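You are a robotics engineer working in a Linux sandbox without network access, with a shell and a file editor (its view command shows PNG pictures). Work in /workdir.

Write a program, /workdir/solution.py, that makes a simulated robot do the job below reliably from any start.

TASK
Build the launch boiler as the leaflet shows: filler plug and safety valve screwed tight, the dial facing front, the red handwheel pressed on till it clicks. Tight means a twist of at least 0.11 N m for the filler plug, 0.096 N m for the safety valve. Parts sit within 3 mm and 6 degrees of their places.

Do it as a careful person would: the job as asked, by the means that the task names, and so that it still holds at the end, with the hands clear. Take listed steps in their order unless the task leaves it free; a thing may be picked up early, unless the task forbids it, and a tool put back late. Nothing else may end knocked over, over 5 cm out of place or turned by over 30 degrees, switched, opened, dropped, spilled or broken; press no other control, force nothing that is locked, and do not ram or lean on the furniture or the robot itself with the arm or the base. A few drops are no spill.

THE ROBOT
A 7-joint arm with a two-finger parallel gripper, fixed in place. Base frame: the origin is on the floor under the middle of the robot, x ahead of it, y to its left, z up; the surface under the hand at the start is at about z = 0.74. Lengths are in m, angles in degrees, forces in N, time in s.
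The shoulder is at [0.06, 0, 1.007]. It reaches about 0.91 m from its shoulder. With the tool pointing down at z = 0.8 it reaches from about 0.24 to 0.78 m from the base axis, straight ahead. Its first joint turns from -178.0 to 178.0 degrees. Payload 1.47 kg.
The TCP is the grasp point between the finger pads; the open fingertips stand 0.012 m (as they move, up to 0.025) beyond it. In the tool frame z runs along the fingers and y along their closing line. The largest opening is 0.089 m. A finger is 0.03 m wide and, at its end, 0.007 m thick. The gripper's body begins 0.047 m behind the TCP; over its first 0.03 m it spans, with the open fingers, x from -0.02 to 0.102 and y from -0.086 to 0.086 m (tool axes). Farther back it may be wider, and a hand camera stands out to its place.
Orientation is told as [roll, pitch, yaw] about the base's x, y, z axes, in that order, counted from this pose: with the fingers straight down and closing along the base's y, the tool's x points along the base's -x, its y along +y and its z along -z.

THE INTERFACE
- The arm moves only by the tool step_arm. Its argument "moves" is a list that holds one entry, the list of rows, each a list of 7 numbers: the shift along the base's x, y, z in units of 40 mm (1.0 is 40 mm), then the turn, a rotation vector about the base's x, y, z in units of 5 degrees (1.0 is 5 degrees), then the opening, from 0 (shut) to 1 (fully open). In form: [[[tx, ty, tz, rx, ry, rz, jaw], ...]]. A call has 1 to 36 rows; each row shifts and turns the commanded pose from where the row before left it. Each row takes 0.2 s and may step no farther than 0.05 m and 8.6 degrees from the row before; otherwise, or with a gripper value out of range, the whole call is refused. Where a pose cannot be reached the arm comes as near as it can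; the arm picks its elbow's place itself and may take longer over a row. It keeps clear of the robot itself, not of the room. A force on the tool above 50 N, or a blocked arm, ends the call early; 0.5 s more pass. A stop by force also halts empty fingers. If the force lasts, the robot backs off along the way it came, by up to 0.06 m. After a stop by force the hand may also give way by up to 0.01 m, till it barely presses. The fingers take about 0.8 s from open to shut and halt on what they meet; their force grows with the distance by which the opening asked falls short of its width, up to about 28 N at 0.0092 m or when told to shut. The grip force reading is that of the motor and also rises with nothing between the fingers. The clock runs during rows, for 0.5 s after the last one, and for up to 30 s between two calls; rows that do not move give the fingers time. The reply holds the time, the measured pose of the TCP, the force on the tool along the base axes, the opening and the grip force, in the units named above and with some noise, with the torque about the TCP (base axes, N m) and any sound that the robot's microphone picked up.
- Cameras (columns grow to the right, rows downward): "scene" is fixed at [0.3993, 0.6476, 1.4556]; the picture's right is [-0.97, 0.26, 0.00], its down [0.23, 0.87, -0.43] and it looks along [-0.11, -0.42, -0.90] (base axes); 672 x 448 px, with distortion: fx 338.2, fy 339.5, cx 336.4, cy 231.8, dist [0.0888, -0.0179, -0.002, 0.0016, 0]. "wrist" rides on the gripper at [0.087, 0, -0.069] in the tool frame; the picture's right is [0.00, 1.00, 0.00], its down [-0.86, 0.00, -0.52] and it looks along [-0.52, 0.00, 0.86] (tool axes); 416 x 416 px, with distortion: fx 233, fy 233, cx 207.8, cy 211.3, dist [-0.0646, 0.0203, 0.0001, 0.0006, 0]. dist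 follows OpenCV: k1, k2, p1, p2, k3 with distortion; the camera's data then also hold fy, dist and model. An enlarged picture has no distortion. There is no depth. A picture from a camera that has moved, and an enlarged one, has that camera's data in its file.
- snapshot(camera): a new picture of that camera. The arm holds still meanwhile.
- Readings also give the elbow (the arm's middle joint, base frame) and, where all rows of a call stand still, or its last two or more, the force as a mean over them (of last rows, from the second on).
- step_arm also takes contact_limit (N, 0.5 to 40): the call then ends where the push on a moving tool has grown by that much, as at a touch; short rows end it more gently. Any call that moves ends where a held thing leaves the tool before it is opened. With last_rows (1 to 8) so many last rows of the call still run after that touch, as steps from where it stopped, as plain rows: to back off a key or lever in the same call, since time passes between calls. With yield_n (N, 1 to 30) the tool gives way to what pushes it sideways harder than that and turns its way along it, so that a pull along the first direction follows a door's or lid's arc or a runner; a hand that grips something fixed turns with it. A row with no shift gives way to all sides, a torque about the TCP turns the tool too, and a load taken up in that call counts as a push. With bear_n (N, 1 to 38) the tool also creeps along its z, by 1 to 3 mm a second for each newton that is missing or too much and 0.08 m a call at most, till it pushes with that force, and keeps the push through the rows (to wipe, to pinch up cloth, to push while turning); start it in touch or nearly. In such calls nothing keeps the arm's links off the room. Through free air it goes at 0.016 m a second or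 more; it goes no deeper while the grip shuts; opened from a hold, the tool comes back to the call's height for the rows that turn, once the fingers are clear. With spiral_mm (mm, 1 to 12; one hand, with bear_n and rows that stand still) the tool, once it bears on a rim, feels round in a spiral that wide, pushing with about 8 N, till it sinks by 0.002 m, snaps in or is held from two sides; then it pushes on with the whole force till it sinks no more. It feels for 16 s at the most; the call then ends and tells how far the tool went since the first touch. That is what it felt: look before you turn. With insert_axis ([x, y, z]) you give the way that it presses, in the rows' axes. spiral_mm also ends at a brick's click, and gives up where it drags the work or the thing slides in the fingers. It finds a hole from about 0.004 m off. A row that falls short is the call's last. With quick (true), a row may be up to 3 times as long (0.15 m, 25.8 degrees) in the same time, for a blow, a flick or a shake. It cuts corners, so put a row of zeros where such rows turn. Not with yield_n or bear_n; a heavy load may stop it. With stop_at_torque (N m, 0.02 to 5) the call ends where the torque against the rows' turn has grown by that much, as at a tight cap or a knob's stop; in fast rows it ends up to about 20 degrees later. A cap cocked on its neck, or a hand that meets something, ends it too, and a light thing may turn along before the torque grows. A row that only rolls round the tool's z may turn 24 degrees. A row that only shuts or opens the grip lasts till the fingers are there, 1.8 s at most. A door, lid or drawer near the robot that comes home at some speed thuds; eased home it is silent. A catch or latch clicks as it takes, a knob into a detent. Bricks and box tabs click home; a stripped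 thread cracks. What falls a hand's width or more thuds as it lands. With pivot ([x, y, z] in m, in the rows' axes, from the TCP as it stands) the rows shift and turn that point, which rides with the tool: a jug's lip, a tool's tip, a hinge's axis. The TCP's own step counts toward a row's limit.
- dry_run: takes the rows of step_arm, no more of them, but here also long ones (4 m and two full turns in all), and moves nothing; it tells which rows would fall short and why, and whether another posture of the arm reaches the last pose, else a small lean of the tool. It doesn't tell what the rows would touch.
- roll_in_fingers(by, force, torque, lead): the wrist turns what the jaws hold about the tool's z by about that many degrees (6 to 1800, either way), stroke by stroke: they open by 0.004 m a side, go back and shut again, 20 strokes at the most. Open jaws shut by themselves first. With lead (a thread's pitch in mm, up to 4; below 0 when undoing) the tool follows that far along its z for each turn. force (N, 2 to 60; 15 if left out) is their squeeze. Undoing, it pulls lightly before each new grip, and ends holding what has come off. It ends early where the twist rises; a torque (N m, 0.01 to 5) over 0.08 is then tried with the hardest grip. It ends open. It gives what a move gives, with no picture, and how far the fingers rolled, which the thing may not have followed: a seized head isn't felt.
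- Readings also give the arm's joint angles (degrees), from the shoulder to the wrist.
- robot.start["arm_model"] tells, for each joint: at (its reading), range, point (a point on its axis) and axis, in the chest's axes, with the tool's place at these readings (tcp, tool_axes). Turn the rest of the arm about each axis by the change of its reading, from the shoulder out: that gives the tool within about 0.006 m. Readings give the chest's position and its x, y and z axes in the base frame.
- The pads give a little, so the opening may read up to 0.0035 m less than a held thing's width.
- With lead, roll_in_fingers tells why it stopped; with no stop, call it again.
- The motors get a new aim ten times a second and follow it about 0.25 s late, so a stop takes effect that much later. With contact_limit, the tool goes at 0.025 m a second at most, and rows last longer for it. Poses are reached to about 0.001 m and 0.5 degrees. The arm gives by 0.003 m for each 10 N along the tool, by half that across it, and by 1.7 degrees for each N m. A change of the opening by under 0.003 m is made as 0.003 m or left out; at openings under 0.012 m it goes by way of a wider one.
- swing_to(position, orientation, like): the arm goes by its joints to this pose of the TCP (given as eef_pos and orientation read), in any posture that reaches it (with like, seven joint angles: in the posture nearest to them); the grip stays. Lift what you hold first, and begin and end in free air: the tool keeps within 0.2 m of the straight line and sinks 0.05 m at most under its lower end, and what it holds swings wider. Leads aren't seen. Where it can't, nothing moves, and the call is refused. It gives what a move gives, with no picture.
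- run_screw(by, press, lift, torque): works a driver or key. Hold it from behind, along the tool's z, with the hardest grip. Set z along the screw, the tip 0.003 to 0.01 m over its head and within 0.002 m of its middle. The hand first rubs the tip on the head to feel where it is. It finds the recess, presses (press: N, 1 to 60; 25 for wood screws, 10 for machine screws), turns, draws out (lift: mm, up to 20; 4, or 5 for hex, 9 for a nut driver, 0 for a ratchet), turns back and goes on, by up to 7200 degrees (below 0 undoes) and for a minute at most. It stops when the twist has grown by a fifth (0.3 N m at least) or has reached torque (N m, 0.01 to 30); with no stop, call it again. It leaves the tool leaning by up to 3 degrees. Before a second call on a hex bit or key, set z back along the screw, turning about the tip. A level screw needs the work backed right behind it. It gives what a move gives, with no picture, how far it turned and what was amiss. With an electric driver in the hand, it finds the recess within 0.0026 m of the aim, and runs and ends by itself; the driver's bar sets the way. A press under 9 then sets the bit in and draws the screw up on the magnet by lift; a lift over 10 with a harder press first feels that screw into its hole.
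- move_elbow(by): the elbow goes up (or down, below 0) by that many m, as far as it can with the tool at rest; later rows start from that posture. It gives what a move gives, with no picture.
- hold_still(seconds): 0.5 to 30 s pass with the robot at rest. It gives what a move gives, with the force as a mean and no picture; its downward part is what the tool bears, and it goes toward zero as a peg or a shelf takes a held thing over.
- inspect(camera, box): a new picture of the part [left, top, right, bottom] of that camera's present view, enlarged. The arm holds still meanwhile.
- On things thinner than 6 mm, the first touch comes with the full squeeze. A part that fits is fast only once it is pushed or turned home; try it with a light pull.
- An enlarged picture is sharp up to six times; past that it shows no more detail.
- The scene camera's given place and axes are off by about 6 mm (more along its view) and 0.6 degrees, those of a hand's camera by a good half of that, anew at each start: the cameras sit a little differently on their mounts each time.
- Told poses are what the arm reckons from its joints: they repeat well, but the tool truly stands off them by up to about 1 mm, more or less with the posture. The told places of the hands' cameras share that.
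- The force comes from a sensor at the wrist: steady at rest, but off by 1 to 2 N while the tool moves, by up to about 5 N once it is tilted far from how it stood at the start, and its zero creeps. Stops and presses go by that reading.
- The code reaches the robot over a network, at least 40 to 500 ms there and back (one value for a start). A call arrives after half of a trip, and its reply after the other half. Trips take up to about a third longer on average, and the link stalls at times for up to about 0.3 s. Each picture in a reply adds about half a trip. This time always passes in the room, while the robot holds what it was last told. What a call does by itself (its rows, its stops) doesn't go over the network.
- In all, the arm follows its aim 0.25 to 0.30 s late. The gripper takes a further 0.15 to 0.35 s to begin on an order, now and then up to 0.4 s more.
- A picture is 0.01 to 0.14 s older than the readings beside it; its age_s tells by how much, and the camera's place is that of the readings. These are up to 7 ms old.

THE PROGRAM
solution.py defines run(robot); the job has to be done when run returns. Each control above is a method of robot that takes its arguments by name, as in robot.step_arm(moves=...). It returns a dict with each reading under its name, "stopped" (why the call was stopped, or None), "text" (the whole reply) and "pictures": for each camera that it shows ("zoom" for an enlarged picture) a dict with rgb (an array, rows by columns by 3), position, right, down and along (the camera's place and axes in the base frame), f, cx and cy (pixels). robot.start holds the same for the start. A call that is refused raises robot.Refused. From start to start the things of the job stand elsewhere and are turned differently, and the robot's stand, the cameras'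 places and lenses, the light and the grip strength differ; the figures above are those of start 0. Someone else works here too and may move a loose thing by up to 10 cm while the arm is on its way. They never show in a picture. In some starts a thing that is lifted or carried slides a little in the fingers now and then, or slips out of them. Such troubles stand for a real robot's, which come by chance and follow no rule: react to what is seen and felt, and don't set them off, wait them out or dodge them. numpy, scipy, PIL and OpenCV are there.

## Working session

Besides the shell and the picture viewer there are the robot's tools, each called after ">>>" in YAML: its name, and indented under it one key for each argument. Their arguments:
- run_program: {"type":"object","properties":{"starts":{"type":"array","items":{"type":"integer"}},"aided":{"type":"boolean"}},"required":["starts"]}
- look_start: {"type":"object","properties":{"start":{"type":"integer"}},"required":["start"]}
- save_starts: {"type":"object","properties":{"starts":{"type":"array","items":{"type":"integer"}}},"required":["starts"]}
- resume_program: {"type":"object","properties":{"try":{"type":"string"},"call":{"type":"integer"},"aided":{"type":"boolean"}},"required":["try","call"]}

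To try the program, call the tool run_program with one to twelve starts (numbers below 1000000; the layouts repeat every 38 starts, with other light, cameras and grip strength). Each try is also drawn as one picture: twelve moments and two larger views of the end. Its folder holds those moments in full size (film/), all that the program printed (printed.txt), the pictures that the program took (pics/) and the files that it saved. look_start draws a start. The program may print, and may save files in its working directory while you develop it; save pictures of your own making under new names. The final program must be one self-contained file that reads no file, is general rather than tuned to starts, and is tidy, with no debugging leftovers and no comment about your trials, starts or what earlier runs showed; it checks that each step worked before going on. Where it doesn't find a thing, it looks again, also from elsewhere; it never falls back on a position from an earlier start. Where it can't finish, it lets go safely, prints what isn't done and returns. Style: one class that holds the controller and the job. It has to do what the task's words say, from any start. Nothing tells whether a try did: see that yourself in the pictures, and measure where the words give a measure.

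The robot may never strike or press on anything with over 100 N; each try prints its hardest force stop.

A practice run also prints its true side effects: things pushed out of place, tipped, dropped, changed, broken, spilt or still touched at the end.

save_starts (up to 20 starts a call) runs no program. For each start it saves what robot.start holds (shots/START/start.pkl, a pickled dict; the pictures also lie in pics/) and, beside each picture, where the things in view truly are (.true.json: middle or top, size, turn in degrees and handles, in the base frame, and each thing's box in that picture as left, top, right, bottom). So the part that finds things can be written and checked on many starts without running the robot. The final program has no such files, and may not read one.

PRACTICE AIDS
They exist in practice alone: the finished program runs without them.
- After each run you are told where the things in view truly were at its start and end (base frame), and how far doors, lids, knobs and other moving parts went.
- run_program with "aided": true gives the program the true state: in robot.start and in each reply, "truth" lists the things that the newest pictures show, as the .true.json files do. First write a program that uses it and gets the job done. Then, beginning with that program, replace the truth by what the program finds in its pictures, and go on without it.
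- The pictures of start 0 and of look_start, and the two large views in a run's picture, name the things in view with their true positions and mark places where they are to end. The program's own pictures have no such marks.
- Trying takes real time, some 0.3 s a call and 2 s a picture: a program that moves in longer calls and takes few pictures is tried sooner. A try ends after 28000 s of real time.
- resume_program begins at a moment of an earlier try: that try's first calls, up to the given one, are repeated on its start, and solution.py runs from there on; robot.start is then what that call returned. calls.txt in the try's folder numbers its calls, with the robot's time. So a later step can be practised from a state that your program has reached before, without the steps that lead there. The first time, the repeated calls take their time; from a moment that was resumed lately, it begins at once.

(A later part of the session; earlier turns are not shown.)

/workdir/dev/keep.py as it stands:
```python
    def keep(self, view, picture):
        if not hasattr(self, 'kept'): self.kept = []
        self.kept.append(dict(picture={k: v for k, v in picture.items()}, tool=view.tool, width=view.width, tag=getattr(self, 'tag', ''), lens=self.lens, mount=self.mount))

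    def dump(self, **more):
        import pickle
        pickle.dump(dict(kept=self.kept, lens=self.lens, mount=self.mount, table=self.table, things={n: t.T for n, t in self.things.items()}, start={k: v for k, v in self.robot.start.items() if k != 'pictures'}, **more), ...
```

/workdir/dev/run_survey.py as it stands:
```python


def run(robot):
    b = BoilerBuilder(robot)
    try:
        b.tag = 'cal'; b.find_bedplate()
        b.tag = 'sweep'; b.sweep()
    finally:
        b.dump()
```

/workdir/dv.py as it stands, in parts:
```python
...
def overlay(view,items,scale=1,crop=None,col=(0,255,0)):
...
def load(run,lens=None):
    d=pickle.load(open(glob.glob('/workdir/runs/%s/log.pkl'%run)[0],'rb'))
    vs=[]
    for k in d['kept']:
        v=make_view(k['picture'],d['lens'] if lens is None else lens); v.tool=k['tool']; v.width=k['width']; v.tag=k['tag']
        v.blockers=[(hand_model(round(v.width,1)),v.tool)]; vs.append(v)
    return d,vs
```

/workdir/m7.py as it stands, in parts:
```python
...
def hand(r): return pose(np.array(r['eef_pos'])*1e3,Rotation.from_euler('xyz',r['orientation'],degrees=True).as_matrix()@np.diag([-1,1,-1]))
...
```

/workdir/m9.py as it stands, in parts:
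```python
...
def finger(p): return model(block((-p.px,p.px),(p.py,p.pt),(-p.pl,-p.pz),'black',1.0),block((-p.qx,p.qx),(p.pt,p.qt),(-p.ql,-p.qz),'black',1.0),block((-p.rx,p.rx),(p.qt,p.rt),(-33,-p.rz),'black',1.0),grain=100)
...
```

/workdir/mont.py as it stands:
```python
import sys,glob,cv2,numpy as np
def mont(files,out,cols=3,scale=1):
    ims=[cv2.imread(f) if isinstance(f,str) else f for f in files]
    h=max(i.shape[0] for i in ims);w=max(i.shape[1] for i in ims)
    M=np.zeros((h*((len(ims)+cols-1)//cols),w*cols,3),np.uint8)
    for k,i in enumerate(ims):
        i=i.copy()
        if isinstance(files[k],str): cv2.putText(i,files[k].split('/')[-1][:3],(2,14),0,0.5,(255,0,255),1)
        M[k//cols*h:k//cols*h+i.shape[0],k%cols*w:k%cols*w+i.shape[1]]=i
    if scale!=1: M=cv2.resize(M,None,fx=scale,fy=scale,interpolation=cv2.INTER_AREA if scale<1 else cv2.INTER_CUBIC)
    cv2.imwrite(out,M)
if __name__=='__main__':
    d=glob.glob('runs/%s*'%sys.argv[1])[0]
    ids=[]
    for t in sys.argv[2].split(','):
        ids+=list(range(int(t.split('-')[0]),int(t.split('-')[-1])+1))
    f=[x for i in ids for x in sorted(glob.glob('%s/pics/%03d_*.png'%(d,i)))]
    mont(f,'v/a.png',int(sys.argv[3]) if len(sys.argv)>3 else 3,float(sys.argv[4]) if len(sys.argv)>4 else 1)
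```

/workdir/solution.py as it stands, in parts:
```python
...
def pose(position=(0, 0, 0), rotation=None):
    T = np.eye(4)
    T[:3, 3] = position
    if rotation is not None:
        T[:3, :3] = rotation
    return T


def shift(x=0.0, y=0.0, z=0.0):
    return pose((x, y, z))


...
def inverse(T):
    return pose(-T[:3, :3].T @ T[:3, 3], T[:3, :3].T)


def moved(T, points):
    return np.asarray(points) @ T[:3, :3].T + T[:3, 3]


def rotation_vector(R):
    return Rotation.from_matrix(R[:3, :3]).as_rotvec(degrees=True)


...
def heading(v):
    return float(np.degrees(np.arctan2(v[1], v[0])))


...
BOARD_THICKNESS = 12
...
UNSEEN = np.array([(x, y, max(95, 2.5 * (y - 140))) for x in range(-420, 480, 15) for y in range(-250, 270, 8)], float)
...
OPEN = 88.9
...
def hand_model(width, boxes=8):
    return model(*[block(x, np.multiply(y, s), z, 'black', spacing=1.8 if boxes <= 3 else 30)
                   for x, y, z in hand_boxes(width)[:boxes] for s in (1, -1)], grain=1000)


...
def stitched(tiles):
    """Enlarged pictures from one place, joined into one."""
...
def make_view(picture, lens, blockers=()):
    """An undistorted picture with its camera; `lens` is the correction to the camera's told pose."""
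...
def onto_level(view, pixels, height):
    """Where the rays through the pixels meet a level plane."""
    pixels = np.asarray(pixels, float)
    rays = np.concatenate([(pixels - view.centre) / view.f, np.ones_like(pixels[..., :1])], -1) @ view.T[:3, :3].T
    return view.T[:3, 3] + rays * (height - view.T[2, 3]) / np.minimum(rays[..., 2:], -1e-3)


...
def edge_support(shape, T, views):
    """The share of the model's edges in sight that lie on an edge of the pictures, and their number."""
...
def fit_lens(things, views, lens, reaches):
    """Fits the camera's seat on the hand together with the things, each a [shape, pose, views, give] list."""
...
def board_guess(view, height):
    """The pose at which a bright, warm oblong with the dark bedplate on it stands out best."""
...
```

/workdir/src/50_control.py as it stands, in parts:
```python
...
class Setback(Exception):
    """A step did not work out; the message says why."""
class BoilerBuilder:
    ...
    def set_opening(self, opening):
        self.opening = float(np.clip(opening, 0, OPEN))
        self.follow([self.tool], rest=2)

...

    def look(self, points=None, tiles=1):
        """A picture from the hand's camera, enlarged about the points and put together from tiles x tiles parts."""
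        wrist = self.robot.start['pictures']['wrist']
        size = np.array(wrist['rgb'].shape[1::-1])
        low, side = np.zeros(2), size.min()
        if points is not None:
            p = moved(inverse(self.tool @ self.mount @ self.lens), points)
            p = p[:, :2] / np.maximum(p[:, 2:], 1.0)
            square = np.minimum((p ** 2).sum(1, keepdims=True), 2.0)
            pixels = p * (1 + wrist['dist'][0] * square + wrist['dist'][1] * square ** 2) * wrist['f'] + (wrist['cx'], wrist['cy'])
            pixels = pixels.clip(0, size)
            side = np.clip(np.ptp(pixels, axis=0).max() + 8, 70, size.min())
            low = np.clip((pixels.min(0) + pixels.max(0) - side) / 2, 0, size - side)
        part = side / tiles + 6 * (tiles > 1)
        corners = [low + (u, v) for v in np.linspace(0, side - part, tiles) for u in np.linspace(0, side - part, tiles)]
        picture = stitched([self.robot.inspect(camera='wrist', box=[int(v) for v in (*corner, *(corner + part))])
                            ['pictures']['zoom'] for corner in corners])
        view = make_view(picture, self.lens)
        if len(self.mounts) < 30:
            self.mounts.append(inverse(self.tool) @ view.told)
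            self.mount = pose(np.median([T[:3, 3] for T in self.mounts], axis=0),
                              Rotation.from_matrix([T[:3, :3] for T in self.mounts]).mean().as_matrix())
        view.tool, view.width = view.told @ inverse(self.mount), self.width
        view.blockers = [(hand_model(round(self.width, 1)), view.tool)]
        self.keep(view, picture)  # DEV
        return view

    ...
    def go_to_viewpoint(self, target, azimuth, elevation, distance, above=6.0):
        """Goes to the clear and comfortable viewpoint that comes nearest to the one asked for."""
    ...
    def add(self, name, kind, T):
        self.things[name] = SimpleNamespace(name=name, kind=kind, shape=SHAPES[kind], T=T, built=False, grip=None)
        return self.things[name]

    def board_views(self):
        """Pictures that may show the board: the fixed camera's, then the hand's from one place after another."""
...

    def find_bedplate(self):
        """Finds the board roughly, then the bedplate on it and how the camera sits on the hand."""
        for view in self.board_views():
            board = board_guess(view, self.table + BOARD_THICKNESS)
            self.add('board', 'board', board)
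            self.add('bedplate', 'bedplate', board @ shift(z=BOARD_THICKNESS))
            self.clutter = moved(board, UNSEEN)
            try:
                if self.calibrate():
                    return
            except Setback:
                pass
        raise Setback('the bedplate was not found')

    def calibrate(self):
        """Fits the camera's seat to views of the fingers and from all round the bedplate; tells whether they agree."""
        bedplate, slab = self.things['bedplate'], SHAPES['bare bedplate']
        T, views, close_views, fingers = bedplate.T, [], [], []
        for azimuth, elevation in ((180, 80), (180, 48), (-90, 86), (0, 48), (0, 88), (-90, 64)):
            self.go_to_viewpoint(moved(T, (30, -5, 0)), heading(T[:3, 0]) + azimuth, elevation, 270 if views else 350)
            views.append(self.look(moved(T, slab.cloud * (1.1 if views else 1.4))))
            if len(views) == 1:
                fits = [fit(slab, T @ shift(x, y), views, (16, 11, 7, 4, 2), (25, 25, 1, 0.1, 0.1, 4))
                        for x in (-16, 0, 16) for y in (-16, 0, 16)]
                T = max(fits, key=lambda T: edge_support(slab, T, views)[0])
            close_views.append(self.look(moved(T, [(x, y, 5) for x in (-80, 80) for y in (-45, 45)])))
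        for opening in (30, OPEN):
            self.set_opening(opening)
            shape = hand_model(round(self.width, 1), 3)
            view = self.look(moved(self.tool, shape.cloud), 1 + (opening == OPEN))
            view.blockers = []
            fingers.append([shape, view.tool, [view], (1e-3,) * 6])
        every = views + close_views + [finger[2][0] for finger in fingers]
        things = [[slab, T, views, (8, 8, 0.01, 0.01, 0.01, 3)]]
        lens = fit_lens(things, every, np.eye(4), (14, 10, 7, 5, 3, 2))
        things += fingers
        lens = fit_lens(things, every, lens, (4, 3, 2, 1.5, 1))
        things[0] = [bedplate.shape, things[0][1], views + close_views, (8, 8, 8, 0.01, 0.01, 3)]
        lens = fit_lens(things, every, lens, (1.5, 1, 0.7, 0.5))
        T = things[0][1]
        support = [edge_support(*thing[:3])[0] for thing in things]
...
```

```bash
cd /workdir && python3 - <<'E'
s=open('src/50_control.py').read()
i=s.index('    def look(self'); j=s.index("        view = make_view(picture, self.lens)")
s=s[:i]+'''    def look(self, points=None, detail=None):
        """A picture from the hand's camera, enlarged about the points; in several parts if `detail` (mm a pixel) needs it."""
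        wrist = self.robot.start['pictures']['wrist']
        size = np.array(wrist['rgb'].shape[1::-1])
        low, high, side = np.zeros(2), size, size.min()
        if points is not None:
            p = moved(inverse(self.tool @ self.mount @ self.lens), points)
            rays = p[:, :2] / np.maximum(p[:, 2:], 1.0)
            square = np.minimum((rays ** 2).sum(1, keepdims=True), 2.0)
            pixels = rays * (1 + wrist['dist'][0] * square + wrist['dist'][1] * square ** 2) * wrist['f'] + (wrist['cx'], wrist['cy'])
            low, high = (pixels.min(0) - 4).clip(0, size), (pixels.max(0) + 4).clip(0, size)
            side = np.clip(min(max(high - low), detail * side * wrist['f'] / p[:, 2].mean() if detail else side), 70, side)
        counts = np.maximum(1, np.ceil((high - low - 0.15 * side) / (side - 6))).astype(int)
        us, vs = (np.clip((low[k] + high[k] - side) / 2 + (np.arange(n) - (n - 1) / 2) * (side - 6), 0, size[k] - side)
                  for k, n in enumerate(counts))
        picture = stitched([self.robot.inspect(camera='wrist', box=[int(u), int(v), int(u) + int(side), int(v) + int(side)])
                            ['pictures']['zoom'] for v in vs for u in us])
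'''+s[j:]
i=s.index('    def find_bedplate(self)')
s=s[:i]+'''    def find_bedplate(self):
        """Finds the board roughly, then the bedplate on it and how the camera sits on the hand."""
        for view in self.board_views():
            middle = onto_level(view, view.centre, self.table + BOARD_THICKNESS)
            board = board_guess(view, pose(middle), 420, range(0, 360, 3), 6.0)
            self.add('board', 'board', board)
            self.add('bedplate', 'bedplate', board @ shift(z=BOARD_THICKNESS))
            self.clutter = moved(board, UNSEEN)
            try:
                if self.calibrate():
                    return
            except Setback:
                pass
        raise Setback('the bedplate was not found')

    def calibrate(self):
        """Fits the camera's seat to views of the fingers and from all round the bedplate; tells whether they agree."""
        bedplate = self.things['bedplate']
        T, views, fingers = bedplate.T, [], []
        for azimuth, elevation in ((180, 80), (180, 48), (-90, 86), (0, 48), (0, 88), (-90, 64)):
            self.go_to_viewpoint(moved(T, (30, -5, 0)), heading(T[:3, 0]) + azimuth, elevation, 270 if views else 350)
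            views.append(self.look(moved(T, bedplate.shape.cloud * (1.1 if views else 1.4))))
            if len(views) == 1:
                T = board_guess(views[0], T, 50, range(-5, 6), 2.0)
            views.append(self.look(moved(T, [(x, y, 5) for x in (-80, 80) for y in (-45, 45)])))
        for opening in (30, OPEN):
            self.set_opening(opening)
            shape = hand_model(round(self.width, 1), 3)
            view = self.look(moved(self.tool, shape.cloud), 0.25)
            view.blockers = []
            fingers.append([shape, view.tool, [view], (1e-3,) * 6])
        every, tries = views + [finger[2][0] for finger in fingers], []
        for depth in range(-12, 13, 3):
            lens = fit_lens(fingers, every, shift(z=depth), (8, 4, 2.5, 1.5, 1, 0.7))
            tries.append((sum(edge_support(*finger[:3])[0] for finger in fingers), lens))
        things = [[bedplate.shape, T, views, (8, 8, 0.01, 0.01, 0.01, 3)]] + fingers
        lens = fit_lens(things, every, max(tries, key=lambda one: one[0])[1], (7, 5, 3))
        things[0][3] = (8, 8, 8, 0.01, 0.01, 3)
        lens = fit_lens(things, every, lens, (2.5, 1.5, 1, 0.7, 0.5))
        T = things[0][1]
        support = [edge_support(*thing[:3])[0] for thing in things]
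        print('lens', lens[:3, 3].round(1), rotation_vector(lens).round(2), T[:3, 3].round(1), np.round(support, 2))  # DEV
        if min(support) < 0.48:
            return False
        self.lens, self.table = lens, T[2, 3] - 2 * BOARD_THICKNESS
        bedplate.T, self.things['board'].T = T, T @ shift(z=-BOARD_THICKNESS)
        return True

    def sweep(self):
        """Fine pictures of the board and the table round it, each spot from two or more sides, and wide ones."""
        board = self.things['board'].T
        views, wide_views = [], []
        for xs, azimuth in (((-270, 30, 330), 180), ((330, 30, -270), 0)):
            for x in xs:
                self.go_to_viewpoint(moved(board, (x, -30, 0)), heading(board[:3, 0]) + azimuth, 66, 430, 8)
                views.append(self.look(moved(board, [(x + dx, y, 0) for dx in (-175, 175) for y in (-245, 195)]), 0.62))
                wide_views.append(self.look())
        return views, wide_views
'''
open('src/50_control.py','w').write(s)
E
cat src/*.py dev/keep.py dev/run_survey.py > solution.py && python3 -c "import solution"
```

```text
(no output)
```

>>> run_program:
  starts: [0,2,3,4,5,7,10,17,20,27,32,35]

```text
start 0: the program ran to its end; ended at 89 s after 72 calls; force stops 0; side effects: none; picture: runs/013_start0/film.png
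truly, at the start (base frame, m): spirit burner middle [0.067, 0.491, 0.764], turned 10.0 degrees; ceramic wick middle [-0.01, 0.638, 0.748], turned -92.0 degrees; black boiler saddle middle [0.253, 0.642, 0.781], turned -45.0 degrees; pierced side shield middle [0.092, 0.601, 0.777], turned -45.0 degrees; ceramic wick middle [0.036, 0.62, 0.76], turned -162.0 degrees; black boiler saddle middle [0.212, 0.683, 0.781], turned -45.0 degrees; pierced side shield middle [0.129, 0.638, 0.777], turned -45.0 degrees; copper boiler barrel middle [0.265, 0.367, 0.793], turned -45.0 degrees; brass steam dome middle [0.566, 0.159, 0.773], turned 4.0 degrees; pressure dial middle [0.532, 0.274, 0.778], turned -45.0 degrees; black funnel middle [0.667, 0.398, 0.753], turned 127.0 degrees; copper funnel top middle [0.467, 0.512, 0.762], turned -167.0 degrees; oil separator middle [0.015, 0.739, 0.758], turned 42.0 degrees; black separator top middle [0.467, 0.231, 0.765], turned 128.0 degrees; copper exhaust bend middle [0.429, 0.175, 0.777], turned -45.0 degrees; filler plug middle [0.488, 0.318, 0.765], turned -45.0 degrees
truly, at the end (base frame, m): spirit burner middle [0.067, 0.491, 0.764], turned 10.0 degrees; ceramic wick middle [-0.01, 0.638, 0.748], turned -92.0 degrees; black boiler saddle middle [0.253, 0.642, 0.781], turned -45.0 degrees; pierced side shield middle [0.092, 0.601, 0.777], turned -45.0 degrees; ceramic wick middle [0.036, 0.62, 0.76], turned -162.0 degrees; black boiler saddle middle [0.212, 0.683, 0.781], turned -45.0 degrees; pierced side shield middle [0.129, 0.638, 0.777], turned -45.0 degrees; copper boiler barrel middle [0.265, 0.367, 0.793], turned -45.0 degrees; brass steam dome middle [0.566, 0.159, 0.773], turned 4.0 degrees; pressure dial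 middle [0.532, 0.274, 0.778], turned -45.0 degrees; black funnel middle [0.667, 0.398, 0.753], turned 127.0 degrees; copper funnel top middle [0.467, 0.512, 0.762], turned -167.0 degrees; oil separator middle [0.015, 0.739, 0.758], turned 42.0 degrees; black separator top middle [0.467, 0.231, 0.765], turned 128.0 degrees; copper exhaust bend middle [0.429, 0.175, 0.777], turned -45.0 degrees; filler plug middle [0.488, 0.318, 0.765], turned -45.0 degrees
lens [ 3.4 -0.4  0.3] [ 0.03 -0.19 -0.24] [334.8 501.8 764.1] [0.73 0.85 0.69]

start 2: the program ran to its end; ended at 68 s after 71 calls; force stops 0; side effects: none; picture: runs/013_start2/film.png
truly, at the start (base frame, m): spirit burner middle [0.12, 0.479, 0.76], turned 150.0 degrees; ceramic wick middle [0.214, 0.436, 0.76], turned 126.0 degrees; black boiler saddle middle [0.324, 0.642, 0.781], turned -45.0 degrees; pierced side shield middle [0.163, 0.601, 0.777], turned -45.0 degrees; ceramic wick middle [0.274, 0.595, 0.76], turned 35.0 degrees; black boiler saddle middle [0.283, 0.683, 0.781], turned -45.0 degrees; pierced side shield middle [0.199, 0.638, 0.777], turned -45.0 degrees; copper boiler barrel middle [0.335, 0.367, 0.793], turned -45.0 degrees; brass steam dome middle [0.79, 0.337, 0.754], turned 120.0 degrees; pressure dial middle [0.603, 0.274, 0.778], turned -45.0 degrees; black funnel middle [0.53, 0.204, 0.792], turned 81.0 degrees; copper funnel top middle [0.598, 0.358, 0.762], turned 155.0 degrees; oil separator middle [0.262, 0.757, 0.783], turned -49.0 degrees; black separator top middle [0.45, 0.23, 0.765], turned 179.0 degrees; copper exhaust bend middle [0.5, 0.175, 0.777], turned -45.0 degrees; filler plug middle [0.559, 0.318, 0.765], turned -45.0 degrees
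truly, at the end (base frame, m): spirit burner middle [0.12, 0.479, 0.76], turned 150.0 degrees; ceramic wick middle [0.214, 0.436, 0.76], turned 126.0 degrees; black boiler saddle middle [0.324, 0.642, 0.781], turned -45.0 degrees; pierced side shield middle [0.163, 0.601, 0.777], turned -45.0 degrees; ceramic wick middle [0.274, 0.595, 0.76], turned 35.0 degrees; black boiler saddle middle [0.283, 0.683, 0.781], turned -45.0 degrees; pierced side shield middle [0.199, 0.638, 0.777], turned -45.0 degrees; copper boiler barrel middle [0.335, 0.367, 0.793], turned -45.0 degrees; brass steam dome middle [0.79, 0.337, 0.754], turned 120.0 degrees; copper funnel top middle [0.598, 0.358, 0.762], turned 155.0 degrees; oil separator middle [0.262, 0.757, 0.783], turned -49.0 degrees; yellow duster middle [0.193, 0.908, 0.753], its own corners [[0.167, 0.775, 0.741], [0.317, 0.933, 0.741], [0.204, 1.04, 0.741], [0.063, 0.897, 0.741]], 40% lying open
lens [-1.6  7.7 -0.4] [ 0.38 -0.04  0.05] [406.9 501.1 764.7] [0.74 0.82 0.66]

start 3: the program ran to its end; ended at 79 s after 71 calls; force stops 0; side effects: none; picture: runs/013_start3/film.png
truly, at the start (base frame, m): spirit burner middle [0.053, 0.493, 0.764], turned -135.0 degrees; ceramic wick middle [0.051, 0.55, 0.76], turned -178.0 degrees; black boiler saddle middle [0.289, 0.607, 0.781], turned -45.0 degrees; pierced side shield middle [0.127, 0.566, 0.777], turned -45.0 degrees; ceramic wick middle [0.221, 0.681, 0.76], turned -88.0 degrees; black boiler saddle middle [0.247, 0.648, 0.781], turned -45.0 degrees; pierced side shield middle [0.164, 0.602, 0.777], turned -45.0 degrees; copper boiler barrel middle [0.3, 0.332, 0.793], turned -45.0 degrees; brass steam dome middle [0.607, 0.051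, 0.755], turned 45.0 degrees; pressure dial middle [0.544, 0.238, 0.778], turned -170.0 degrees; black funnel middle [0.434, 0.264, 0.792], turned -164.0 degrees; copper funnel top middle [0.684, 0.376, 0.75], turned 144.0 degrees; oil separator middle [0.173, 0.724, 0.783], turned -121.0 degrees; black separator top middle [0.403, 0.204, 0.765], turned 135.0 degrees; copper exhaust bend middle [0.465, 0.139, 0.777], turned -45.0 degrees; filler plug middle [0.523, 0.283, 0.765], turned -45.0 degrees
truly, at the end (base frame, m): spirit burner middle [0.053, 0.493, 0.764], turned -135.0 degrees; ceramic wick middle [0.051, 0.55, 0.76], turned -178.0 degrees; black boiler saddle middle [0.289, 0.607, 0.781], turned -45.0 degrees; pierced side shield middle [0.127, 0.566, 0.777], turned -45.0 degrees; ceramic wick middle [0.221, 0.681, 0.76], turned -88.0 degrees; black boiler saddle middle [0.247, 0.648, 0.781], turned -45.0 degrees; pierced side shield middle [0.164, 0.602, 0.777], turned -45.0 degrees; copper boiler barrel middle [0.3, 0.332, 0.793], turned -45.0 degrees; brass steam dome middle [0.607, 0.051, 0.755], turned 45.0 degrees; pressure dial middle [0.544, 0.238, 0.778], turned -170.0 degrees; black funnel middle [0.434, 0.264, 0.792], turned -164.0 degrees; copper funnel top middle [0.684, 0.376, 0.75], turned 144.0 degrees; oil separator middle [0.173, 0.724, 0.783], turned -121.0 degrees; black separator top middle [0.403, 0.204, 0.765], turned 135.0 degrees; copper exhaust bend middle [0.465, 0.139, 0.777], turned -45.0 degrees; filler plug middle [0.523, 0.283, 0.765], turned -45.0 degrees
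lens [-3.4  1.1  0.5] [ 0.38 -0.18 -0.18] [373.6 466.3 763.7] [0.69 0.86 0.74]

start 4: the program ran to its end; ended at 72 s after 71 calls; force stops 0; side effects: none; picture: runs/013_start4/film.png
truly, at the start (base frame, m): spirit burner middle [0.25, 0.39, 0.764], turned -31.0 degrees; ceramic wick middle [0.301, 0.336, 0.76], turned 132.0 degrees; black boiler saddle middle [0.43, 0.536, 0.781], turned -45.0 degrees; pierced side shield middle [0.269, 0.495, 0.777], turned -45.0 degrees; ceramic wick middle [0.372, 0.395, 0.76], turned -34.0 degrees; black boiler saddle middle [0.389, 0.577, 0.781], turned -45.0 degrees; pierced side shield middle [0.305, 0.532, 0.777], turned -45.0 degrees; copper boiler barrel middle [0.442, 0.261, 0.793], turned -45.0 degrees; brass steam dome middle [0.851, 0.097, 0.754], turned 42.0 degrees; pressure dial middle [0.709, 0.168, 0.778], turned -45.0 degrees; black funnel middle [0.628, 0.429, 0.792], turned -168.0 degrees; copper funnel top middle [0.71, 0.384, 0.752], turned 130.0 degrees; oil separator middle [0.361, 0.638, 0.783], turned 82.0 degrees; black separator top middle [0.783, 0.261, 0.765], turned 114.0 degrees; copper exhaust bend middle [0.606, 0.069, 0.777], turned -45.0 degrees; filler plug middle [0.665, 0.212, 0.765], turned -45.0 degrees
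truly, at the end (base frame, m): spirit burner middle [0.25, 0.39, 0.764], turned -31.0 degrees; ceramic wick middle [0.301, 0.336, 0.76], turned 132.0 degrees; black boiler saddle middle [0.43, 0.536, 0.781], turned -45.0 degrees; pierced side shield middle [0.269, 0.495, 0.777], turned -45.0 degrees; ceramic wick middle [0.372, 0.395, 0.76], turned -34.0 degrees; black boiler saddle middle [0.389, 0.577, 0.781], turned -45.0 degrees; pierced side shield middle [0.305, 0.532, 0.777], turned -45.0 degrees; copper boiler barrel middle [0.442, 0.261, 0.793], turned -45.0 degrees; brass steam dome middle [0.851, 0.097, 0.754], turned 42.0 degrees; pressure dial middle [0.709, 0.168, 0.778], turned -45.0 degrees; black funnel middle [0.628, 0.429, 0.792], turned -168.0 degrees; copper funnel top middle [0.71, 0.384, 0.752], turned 130.0 degrees; oil separator middle [0.361, 0.638, 0.783], turned 82.0 degrees; black separator top middle [0.783, 0.261, 0.765], turned 114.0 degrees; copper exhaust bend middle [0.606, 0.069, 0.777], turned -45.0 degrees; filler plug middle [0.665, 0.212, 0.765], turned -45.0 degrees
lens [-3.  -0.2 -4.3] [ 0.39 -0.27  0.21] [514.1 395.4 764.3] [0.77 0.62 0.52]

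start 5: the program ran to its end; ended at 83 s after 72 calls; force stops 0; side effects: none; picture: runs/013_start5/film.png
truly, at the start (base frame, m): spirit burner middle [0.063, 0.645, 0.76], turned -114.0 degrees; ceramic wick middle [0.313, 0.764, 0.748], turned 75.0 degrees; black boiler saddle middle [0.324, 0.642, 0.781], turned -45.0 degrees; pierced side shield middle [0.163, 0.601, 0.777], turned -45.0 degrees; ceramic wick middle [0.126, 0.542, 0.76], turned -134.0 degrees; black boiler saddle middle [0.283, 0.683, 0.781], turned -45.0 degrees; pierced side shield middle [0.199, 0.638, 0.777], turned -45.0 degrees; copper boiler barrel middle [0.335, 0.367, 0.793], turned -45.0 degrees; brass steam dome middle [0.564, 0.22, 0.773], turned 125.0 degrees; pressure dial middle [0.603, 0.274, 0.778], turned -45.0 degrees; black funnel middle [0.618, 0.362, 0.792], turned -90.0 degrees; copper funnel top middle [0.715, 0.415, 0.75], turned -5.0 degrees; oil separator middle [0.205, 0.75, 0.783], turned -74.0 degrees; black separator top middle [0.585, 0.491, 0.759], turned -124.0 degrees; copper exhaust bend middle [0.5, 0.175, 0.777], turned -45.0 degrees; filler plug middle [0.526, 0.299, 0.763], turned 120.0 degrees
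truly, at the end (base frame, m): spirit burner middle [0.063, 0.645, 0.76], turned -114.0 degrees; ceramic wick middle [0.313, 0.764, 0.748], turned 75.0 degrees; black boiler saddle middle [0.324, 0.642, 0.781], turned -45.0 degrees; pierced side shield middle [0.163, 0.601, 0.777], turned -45.0 degrees; ceramic wick middle [0.126, 0.542, 0.76], turned -134.0 degrees; black boiler saddle middle [0.283, 0.683, 0.781], turned -45.0 degrees; pierced side shield middle [0.199, 0.638, 0.777], turned -45.0 degrees; copper boiler barrel middle [0.335, 0.367, 0.793], turned -45.0 degrees; brass steam dome middle [0.564, 0.22, 0.773], turned 125.0 degrees; pressure dial middle [0.603, 0.274, 0.778], turned -45.0 degrees; black funnel middle [0.618, 0.362, 0.792], turned -90.0 degrees; copper funnel top middle [0.715, 0.415, 0.75], turned -5.0 degrees; oil separator middle [0.205, 0.75, 0.783], turned -74.0 degrees; black separator top middle [0.585, 0.491, 0.759], turned -124.0 degrees; copper exhaust bend middle [0.5, 0.175, 0.777], turned -45.0 degrees; filler plug middle [0.526, 0.299, 0.763], turned 120.0 degrees
lens [ 3.7 -2.2  7.8] [-0.2   0.14  0.29] [407.2 501.7 763.9] [0.7  0.82 0.66]

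start 7: the program ran to its end; ended at 97 s after 74 calls; force stops 0; side effects: none; picture: runs/013_start7/film.png
truly, at the start (base frame, m): spirit burner middle [0.309, 0.279, 0.764], turned 163.0 degrees; ceramic wick middle [0.334, 0.172, 0.76], turned -55.0 degrees; black boiler saddle middle [0.533, 0.225, 0.781], turned -90.0 degrees; pierced side shield middle [0.39, 0.31, 0.777], turned -90.0 degrees; ceramic wick middle [0.612, 0.349, 0.748], turned 89.0 degrees; black boiler saddle middle [0.533, 0.283, 0.781], turned -90.0 degrees; pierced side shield middle [0.442, 0.31, 0.777], turned -90.0 degrees; copper boiler barrel middle [0.347, 0.023, 0.793], turned -90.0 degrees; brass steam dome middle [0.375, -0.262, 0.773], turned 146.0 degrees; pressure dial middle [0.47, -0.233, 0.778], turned -90.0 degrees; black funnel middle [0.557, -0.157, 0.792], turned -40.0 degrees; copper funnel top middle [0.587, -0.225, 0.762], turned -61.0 degrees; oil separator middle [0.56, 0.443, 0.759], turned 164.0 degrees; black separator top middle [0.315, -0.155, 0.765], turned 137.0 degrees; copper exhaust bend middle [0.327, -0.23, 0.777], turned -90.0 degrees; filler plug middle [0.501, -0.147, 0.763], turned -51.0 degrees
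truly, at the end (base frame, m): spirit burner middle [0.309, 0.279, 0.764], turned 163.0 degrees; ceramic wick middle [0.334, 0.172, 0.76], turned -55.0 degrees; black boiler saddle middle [0.533, 0.225, 0.781], turned -90.0 degrees; pierced side shield middle [0.39, 0.31, 0.777], turned -90.0 degrees; ceramic wick middle [0.612, 0.349, 0.748], turned 89.0 degrees; black boiler saddle middle [0.533, 0.283, 0.781], turned -90.0 degrees; pierced side shield middle [0.442, 0.31, 0.777], turned -90.0 degrees; copper boiler barrel middle [0.347, 0.023, 0.793], turned -90.0 degrees; brass steam dome middle [0.375, -0.262, 0.773], turned 146.0 degrees; pressure dial middle [0.47, -0.233, 0.778], turned -90.0 degrees; black funnel middle [0.557, -0.157, 0.792], turned -40.0 degrees; copper funnel top middle [0.587, -0.225, 0.762], turned -61.0 degrees; oil separator middle [0.56, 0.443, 0.759], turned 164.0 degrees; black separator top middle [0.315, -0.155, 0.765], turned 137.0 degrees; copper exhaust bend middle [0.327, -0.23, 0.777], turned -90.0 degrees; filler plug middle [0.501, -0.147, 0.763], turned -51.0 degrees
lens [ 2.1  3.5 -0.2] [ 0.14 -0.03  0.2 ] [493.8  66.4 764.7] [0.76 0.56 0.49]

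start 10: the program ran to its end; ended at 72 s after 74 calls; force stops 0; side effects: none; picture: runs/013_start10/film.png
truly, at the start (base frame, m): spirit burner middle [0.091, 0.377, 0.762], turned 101.0 degrees; ceramic wick middle [0.257, 0.209, 0.748], turned 175.0 degrees; black boiler saddle middle [0.359, 0.465, 0.781], turned -45.0 degrees; pierced side shield middle [0.198, 0.424, 0.777], turned -45.0 degrees; ceramic wick middle [0.256, 0.475, 0.76], turned 71.0 degrees; black boiler saddle middle [0.318, 0.506, 0.781], turned -45.0 degrees; pierced side shield middle [0.235, 0.461, 0.777], turned -45.0 degrees; copper boiler barrel middle [0.371, 0.191, 0.793], turned -45.0 degrees; brass steam dome middle [0.633, -0.036, 0.773], turned -177.0 degrees; pressure dial middle [0.639, 0.097, 0.778], turned -45.0 degrees; black funnel middle [0.535, 0.375, 0.792], turned 94.0 degrees; copper funnel top middle [0.361, 0.1, 0.751], turned 179.0 degrees; oil separator middle [0.251, 0.59, 0.783], turned 53.0 degrees; black separator top middle [0.457, 0.004, 0.759], turned 120.0 degrees; copper exhaust bend middle [0.535, -0.002, 0.777], turned -45.0 degrees; filler plug middle [0.561, 0.159, 0.763], turned 57.0 degrees
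truly, at the end (base frame, m): spirit burner middle [0.091, 0.377, 0.762], turned 101.0 degrees; ceramic wick middle [0.257, 0.209, 0.748], turned 175.0 degrees; black boiler saddle middle [0.359, 0.465, 0.781], turned -45.0 degrees; pierced side shield middle [0.198, 0.424, 0.777], turned -45.0 degrees; ceramic wick middle [0.256, 0.475, 0.76], turned 71.0 degrees; black boiler saddle middle [0.318, 0.506, 0.781], turned -45.0 degrees; pierced side shield middle [0.235, 0.461, 0.777], turned -45.0 degrees; copper boiler barrel middle [0.371, 0.191, 0.793], turned -45.0 degrees; brass steam dome middle [0.633, -0.036, 0.773], turned -177.0 degrees; pressure dial middle [0.639, 0.097, 0.778], turned -45.0 degrees; black funnel middle [0.535, 0.375, 0.792], turned 94.0 degrees; copper funnel top middle [0.361, 0.1, 0.751], turned 179.0 degrees; oil separator middle [0.251, 0.59, 0.783], turned 53.0 degrees; black separator top middle [0.457, 0.004, 0.759], turned 120.0 degrees; copper exhaust bend middle [0.535, -0.002, 0.777], turned -45.0 degrees; filler plug middle [0.561, 0.159, 0.763], turned 57.0 degrees
lens [ 1.5  3.2 -4. ] [ 0.48 -0.31  0.07] [442.8 325.7 764.6] [0.62 0.72 0.58]

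start 17: the program ran to its end; ended at 80 s after 72 calls; force stops 0; side effects: none; picture: runs/013_start17/film.png
truly, at the start (base frame, m): spirit burner middle [0.158, 0.541, 0.755], turned -137.0 degrees; ceramic wick middle [0.27, 0.269, 0.748], turned 135.0 degrees; black boiler saddle middle [0.395, 0.501, 0.781], turned -45.0 degrees; pierced side shield middle [0.233, 0.46, 0.777], turned -45.0 degrees; ceramic wick middle [0.106, 0.447, 0.76], turned 139.0 degrees; black boiler saddle middle [0.354, 0.542, 0.781], turned -45.0 degrees; pierced side shield middle [0.27, 0.496, 0.777], turned -45.0 degrees; copper boiler barrel middle [0.406, 0.226, 0.793], turned -45.0 degrees; brass steam dome middle [0.794, 0.118, 0.773], turned -176.0 degrees; pressure dial middle [0.674, 0.132, 0.778], turned -45.0 degrees; black funnel middle [0.694, 0.274, 0.792], turned -49.0 degrees; copper funnel top middle [0.594, 0.389, 0.762], turned -149.0 degrees; oil separator middle [0.255, 0.332, 0.783], turned 103.0 degrees; black separator top middle [0.619, 0.088, 0.765], turned -73.0 degrees; copper exhaust bend middle [0.571, 0.033, 0.777], turned -45.0 degrees; filler plug middle [0.663, 0.159, 0.763], turned 60.0 degrees
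truly, at the end (base frame, m): spirit burner middle [0.158, 0.541, 0.755], turned -137.0 degrees; ceramic wick middle [0.27, 0.269, 0.748], turned 135.0 degrees; black boiler saddle middle [0.395, 0.501, 0.781], turned -45.0 degrees; pierced side shield middle [0.233, 0.46, 0.777], turned -45.0 degrees; ceramic wick middle [0.106, 0.447, 0.76], turned 139.0 degrees; black boiler saddle middle [0.354, 0.542, 0.781], turned -45.0 degrees; pierced side shield middle [0.27, 0.496, 0.777], turned -45.0 degrees; copper boiler barrel middle [0.406, 0.226, 0.793], turned -45.0 degrees; brass steam dome middle [0.794, 0.118, 0.773], turned -176.0 degrees; pressure dial middle [0.674, 0.132, 0.778], turned -45.0 degrees; black funnel middle [0.694, 0.274, 0.792], turned -49.0 degrees; copper funnel top middle [0.594, 0.389, 0.762], turned -149.0 degrees; oil separator middle [0.255, 0.332, 0.783], turned 103.0 degrees; black separator top middle [0.619, 0.088, 0.765], turned -73.0 degrees; copper exhaust bend middle [0.571, 0.033, 0.777], turned -45.0 degrees; filler plug middle [0.663, 0.159, 0.763], turned 60.0 degrees
lens [0.3 0.5 2.6] [-0.27  0.05 -0.  ] [478.3 360.6 764.2] [0.72 0.85 0.72]

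start 20: the program ran to its end; ended at 86 s after 72 calls; force stops 0; side effects: none; picture: runs/013_start20/film.png
truly, at the start (base frame, m): spirit burner middle [0.103, 0.503, 0.764], turned -123.0 degrees; ceramic wick middle [0.15, 0.389, 0.748], turned -72.0 degrees; black boiler saddle middle [0.359, 0.536, 0.781], turned -45.0 degrees; pierced side shield middle [0.198, 0.495, 0.777], turned -45.0 degrees; ceramic wick middle [0.32, 0.471, 0.76], turned 142.0 degrees; black boiler saddle middle [0.318, 0.577, 0.781], turned -45.0 degrees; pierced side shield middle [0.235, 0.532, 0.777], turned -45.0 degrees; copper boiler barrel middle [0.371, 0.261, 0.793], turned -45.0 degrees; brass steam dome middle [0.855, 0.194, 0.754], turned 130.0 degrees; pressure dial middle [0.629, 0.185, 0.778], turned 51.0 degrees; black funnel middle [0.598, 0.373, 0.792], turned 49.0 degrees; copper funnel top middle [0.666, 0.221, 0.762], turned -53.0 degrees; oil separator middle [0.286, 0.648, 0.783], turned -123.0 degrees; black separator top middle [0.727, 0.279, 0.759], turned 75.0 degrees; copper exhaust bend middle [0.535, 0.069, 0.777], turned -45.0 degrees; filler plug middle [0.594, 0.212, 0.765], turned -45.0 degrees
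truly, at the end (base frame, m): spirit burner middle [0.103, 0.503, 0.764], turned -123.0 degrees; ceramic wick middle [0.15, 0.389, 0.748], turned -72.0 degrees; black boiler saddle middle [0.359, 0.536, 0.781], turned -45.0 degrees; pierced side shield middle [0.198, 0.495, 0.777], turned -45.0 degrees; ceramic wick middle [0.32, 0.471, 0.76], turned 142.0 degrees; black boiler saddle middle [0.318, 0.577, 0.781], turned -45.0 degrees; pierced side shield middle [0.235, 0.532, 0.777], turned -45.0 degrees; copper boiler barrel middle [0.371, 0.261, 0.793], turned -45.0 degrees; brass steam dome middle [0.855, 0.194, 0.754], turned 130.0 degrees; pressure dial middle [0.629, 0.185, 0.778], turned 51.0 degrees; black funnel middle [0.598, 0.373, 0.792], turned 49.0 degrees; copper funnel top middle [0.666, 0.221, 0.762], turned -53.0 degrees; oil separator middle [0.286, 0.648, 0.783], turned -123.0 degrees; black separator top middle [0.727, 0.279, 0.759], turned 75.0 degrees; copper exhaust bend middle [0.535, 0.069, 0.777], turned -45.0 degrees; filler plug middle [0.594, 0.212, 0.765], turned -45.0 degrees
lens [-0.9  3.7  0.9] [ 0.14 -0.31 -0.09] [442.3 395.9 764.2] [0.78 0.77 0.63]

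start 27: the program ran to its end; ended at 160 s after 125 calls; force stops 0; side effects: none; picture: runs/013_start27/film.png
truly, at the start (base frame, m): spirit burner middle [0.213, 0.503, 0.764], turned 61.0 degrees; ceramic wick middle [0.137, 0.441, 0.748], turned 80.0 degrees; black boiler saddle middle [0.324, 0.642, 0.781], turned -45.0 degrees; pierced side shield middle [0.163, 0.601, 0.777], turned -45.0 degrees; ceramic wick middle [0.299, 0.578, 0.76], turned 180.0 degrees; black boiler saddle middle [0.283, 0.683, 0.781], turned -45.0 degrees; pierced side shield middle [0.199, 0.638, 0.777], turned -45.0 degrees; copper boiler barrel middle [0.335, 0.367, 0.793], turned -45.0 degrees; brass steam dome middle [0.608, 0.188, 0.773], turned 134.0 degrees; pressure dial middle [0.603, 0.274, 0.778], turned -45.0 degrees; black funnel middle [0.455, 0.602, 0.792], turned -36.0 degrees; copper funnel top middle [0.679, 0.379, 0.762], turned 84.0 degrees; oil separator middle [0.027, 0.674, 0.758], turned 48.0 degrees; black separator top middle [0.539, 0.216, 0.765], turned 45.0 degrees; copper exhaust bend middle [0.5, 0.175, 0.777], turned -45.0 degrees; filler plug middle [0.526, 0.3, 0.763], turned 120.0 degrees
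truly, at the end (base frame, m): spirit burner middle [0.213, 0.503, 0.764], turned 61.0 degrees; ceramic wick middle [0.137, 0.441, 0.748], turned 80.0 degrees; black boiler saddle middle [0.324, 0.642, 0.781], turned -45.0 degrees; pierced side shield middle [0.163, 0.601, 0.777], turned -45.0 degrees; ceramic wick middle [0.299, 0.578, 0.76], turned 180.0 degrees; black boiler saddle middle [0.283, 0.683, 0.781], turned -45.0 degrees; pierced side shield middle [0.199, 0.638, 0.777], turned -45.0 degrees; copper boiler barrel middle [0.335, 0.367, 0.793], turned -45.0 degrees; brass steam dome middle [0.608, 0.188, 0.773], turned 134.0 degrees; pressure dial middle [0.603, 0.274, 0.778], turned -45.0 degrees; black funnel middle [0.455, 0.602, 0.792], turned -36.0 degrees; copper funnel top middle [0.679, 0.379, 0.762], turned 84.0 degrees; oil separator middle [0.027, 0.674, 0.758], turned 48.0 degrees; black separator top middle [0.539, 0.216, 0.765], turned 45.0 degrees; copper exhaust bend middle [0.5, 0.175, 0.777], turned -45.0 degrees; filler plug middle [0.526, 0.3, 0.763], turned 120.0 degrees
lens [0.8 0.2 3.2] [0.12 0.19 0.22] [408.  502.2 763.3] [0.75 0.75 0.46]
lens [0.9 0.8 2.3] [0.15 0.13 0.38] [407.9 502.3 764.2] [0.75 0.58 0.46]
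lens [1.1 0.5 3.2] [0.14 0.09 0.4 ] [407.7 502.4 763.6] [0.75 0.62 0.55]

start 32: the program ran to its end; ended at 79 s after 72 calls; force stops 0; side effects: none; picture: runs/013_start32/film.png
truly, at the start (base frame, m): spirit burner middle [0.249, 0.725, 0.764], turned -103.0 degrees; ceramic wick middle [0.124, 0.702, 0.746], turned -135.0 degrees; black boiler saddle middle [0.289, 0.607, 0.781], turned -45.0 degrees; pierced side shield middle [0.127, 0.566, 0.777], turned -45.0 degrees; ceramic wick middle [0.202, 0.455, 0.76], turned -86.0 degrees; black boiler saddle middle [0.247, 0.648, 0.781], turned -45.0 degrees; pierced side shield middle [0.164, 0.602, 0.777], turned -45.0 degrees; copper boiler barrel middle [0.3, 0.332, 0.793], turned -45.0 degrees; brass steam dome middle [0.564, 0.134, 0.773], turned 90.0 degrees; pressure dial middle [0.568, 0.238, 0.778], turned -45.0 degrees; black funnel middle [0.443, 0.257, 0.792], turned -124.0 degrees; copper funnel top middle [0.518, 0.216, 0.762], turned -92.0 degrees; oil separator middle [0.192, 0.658, 0.783], turned -164.0 degrees; black separator top middle [0.426, 0.106, 0.759], turned -34.0 degrees; copper exhaust bend middle [0.465, 0.139, 0.777], turned -45.0 degrees; filler plug middle [0.529, 0.32, 0.763], turned -10.0 degrees
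truly, at the end (base frame, m): spirit burner middle [0.249, 0.725, 0.764], turned -103.0 degrees; ceramic wick middle [0.124, 0.702, 0.746], turned -135.0 degrees; black boiler saddle middle [0.289, 0.607, 0.781], turned -45.0 degrees; pierced side shield middle [0.127, 0.566, 0.777], turned -45.0 degrees; ceramic wick middle [0.202, 0.455, 0.76], turned -86.0 degrees; black boiler saddle middle [0.247, 0.648, 0.781], turned -45.0 degrees; pierced side shield middle [0.164, 0.602, 0.777], turned -45.0 degrees; copper boiler barrel middle [0.3, 0.332, 0.793], turned -45.0 degrees; brass steam dome middle [0.564, 0.134, 0.773], turned 90.0 degrees; pressure dial middle [0.568, 0.238, 0.778], turned -45.0 degrees; black funnel middle [0.443, 0.257, 0.792], turned -124.0 degrees; copper funnel top middle [0.518, 0.216, 0.762], turned -92.0 degrees; oil separator middle [0.192, 0.658, 0.783], turned -164.0 degrees; black separator top middle [0.426, 0.106, 0.759], turned -34.0 degrees; copper exhaust bend middle [0.465, 0.139, 0.777], turned -45.0 degrees; filler plug middle [0.529, 0.32, 0.763], turned -10.0 degrees
lens [ 2.7 -2.4  3.5] [ 0.16  0.27 -0.41] [372.3 466.3 764.4] [0.66 0.83 0.66]

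start 35: the program ran to its end; ended at 84 s after 72 calls; force stops 0; side effects: none; picture: runs/013_start35/film.png
truly, at the start (base frame, m): spirit burner middle [0.117, 0.445, 0.764], turned -105.0 degrees; ceramic wick middle [0.14, 0.509, 0.746], turned 47.0 degrees; black boiler saddle middle [0.395, 0.501, 0.781], turned -45.0 degrees; pierced side shield middle [0.233, 0.46, 0.777], turned -45.0 degrees; ceramic wick middle [0.383, 0.443, 0.76], turned 166.0 degrees; black boiler saddle middle [0.354, 0.542, 0.781], turned -45.0 degrees; pierced side shield middle [0.27, 0.496, 0.777], turned -45.0 degrees; copper boiler barrel middle [0.406, 0.226, 0.793], turned -45.0 degrees; brass steam dome middle [0.692, 0.008, 0.773], turned -92.0 degrees; pressure dial middle [0.674, 0.132, 0.778], turned -45.0 degrees; black funnel middle [0.762, 0.306, 0.753], turned 132.0 degrees; copper funnel top middle [0.614, 0.087, 0.762], turned 82.0 degrees; oil separator middle [0.411, 0.663, 0.758], turned 133.0 degrees; black separator top middle [0.519, 0.096, 0.765], turned 159.0 degrees; copper exhaust bend middle [0.571, 0.033, 0.777], turned -45.0 degrees; filler plug middle [0.629, 0.177, 0.765], turned -45.0 degrees
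truly, at the end (base frame, m): spirit burner middle [0.117, 0.445, 0.764], turned -105.0 degrees; ceramic wick middle [0.14, 0.509, 0.746], turned 47.0 degrees; black boiler saddle middle [0.395, 0.501, 0.781], turned -45.0 degrees; pierced side shield middle [0.233, 0.46, 0.777], turned -45.0 degrees; ceramic wick middle [0.383, 0.443, 0.76], turned 166.0 degrees; black boiler saddle middle [0.354, 0.542, 0.781], turned -45.0 degrees; pierced side shield middle [0.27, 0.496, 0.777], turned -45.0 degrees; copper boiler barrel middle [0.406, 0.226, 0.793], turned -45.0 degrees; brass steam dome middle [0.692, 0.008, 0.773], turned -92.0 degrees; pressure dial middle [0.674, 0.132, 0.778], turned -45.0 degrees; black funnel middle [0.762, 0.306, 0.753], turned 132.0 degrees; copper funnel top middle [0.614, 0.087, 0.762], turned 82.0 degrees; oil separator middle [0.411, 0.663, 0.758], turned 133.0 degrees; black separator top middle [0.519, 0.096, 0.765], turned 159.0 degrees; copper exhaust bend middle [0.571, 0.033, 0.777], turned -45.0 degrees; filler plug middle [0.629, 0.177, 0.765], turned -45.0 degrees
lens [ 0.5  0.1 -1.7] [0.08 0.13 0.03] [477.8 359.9 764.1] [0.73 0.81 0.65]
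```

```bash
du -sh /workdir/runs; df -h /workdir | tail -1
```

```text
974M	/workdir/runs
/dev/vda        252G  2.7G   79G   4% /
```

```bash
cd /workdir && cat > t1.py <<'E'
from dv import *
ims=[]
for run in ('013_start27','013_start7','013_start4'):
    d,vs=load(run); c=[v for v in vs if v.tag=='cal']
    print([v.size for v in vs if v.tag=='sweep'][::2])
    for v in c[-2:]:
        v.blockers=[]; v.rgb=255*(v.rgb/255)**0.6
        im=overlay(v,[(hand_model(round(v.width,1),3),v.tool)]); print(im.shape); ims.append(im)
mont([np.hstack([cv2.resize(i,None,fx=400/i.shape[0],fy=400/i.shape[0]) for i in ims[k:k+2]]) for k in (0,2,4)],'v/a.png',1,1)
E
python3 t1.py
```

```text
[array([1171,  803]), array([1173,  803]), array([1144,  803]), array([1182,  803]), array([1180,  801]), array([805, 794])]
(416, 416, 3)
(416, 691, 3)
[array([1173,  800]), array([1184,  803]), array([1176,  800]), array([1188,  800]), array([1186,  800]), array([1188,  803])]
(416, 416, 3)
(416, 688, 3)
[array([1187,  799]), array([1186,  803]), array([810, 800]), array([1185,  802]), array([1186,  803]), array([1149,  799])]
(416, 416, 3)
(416, 688, 3)
```

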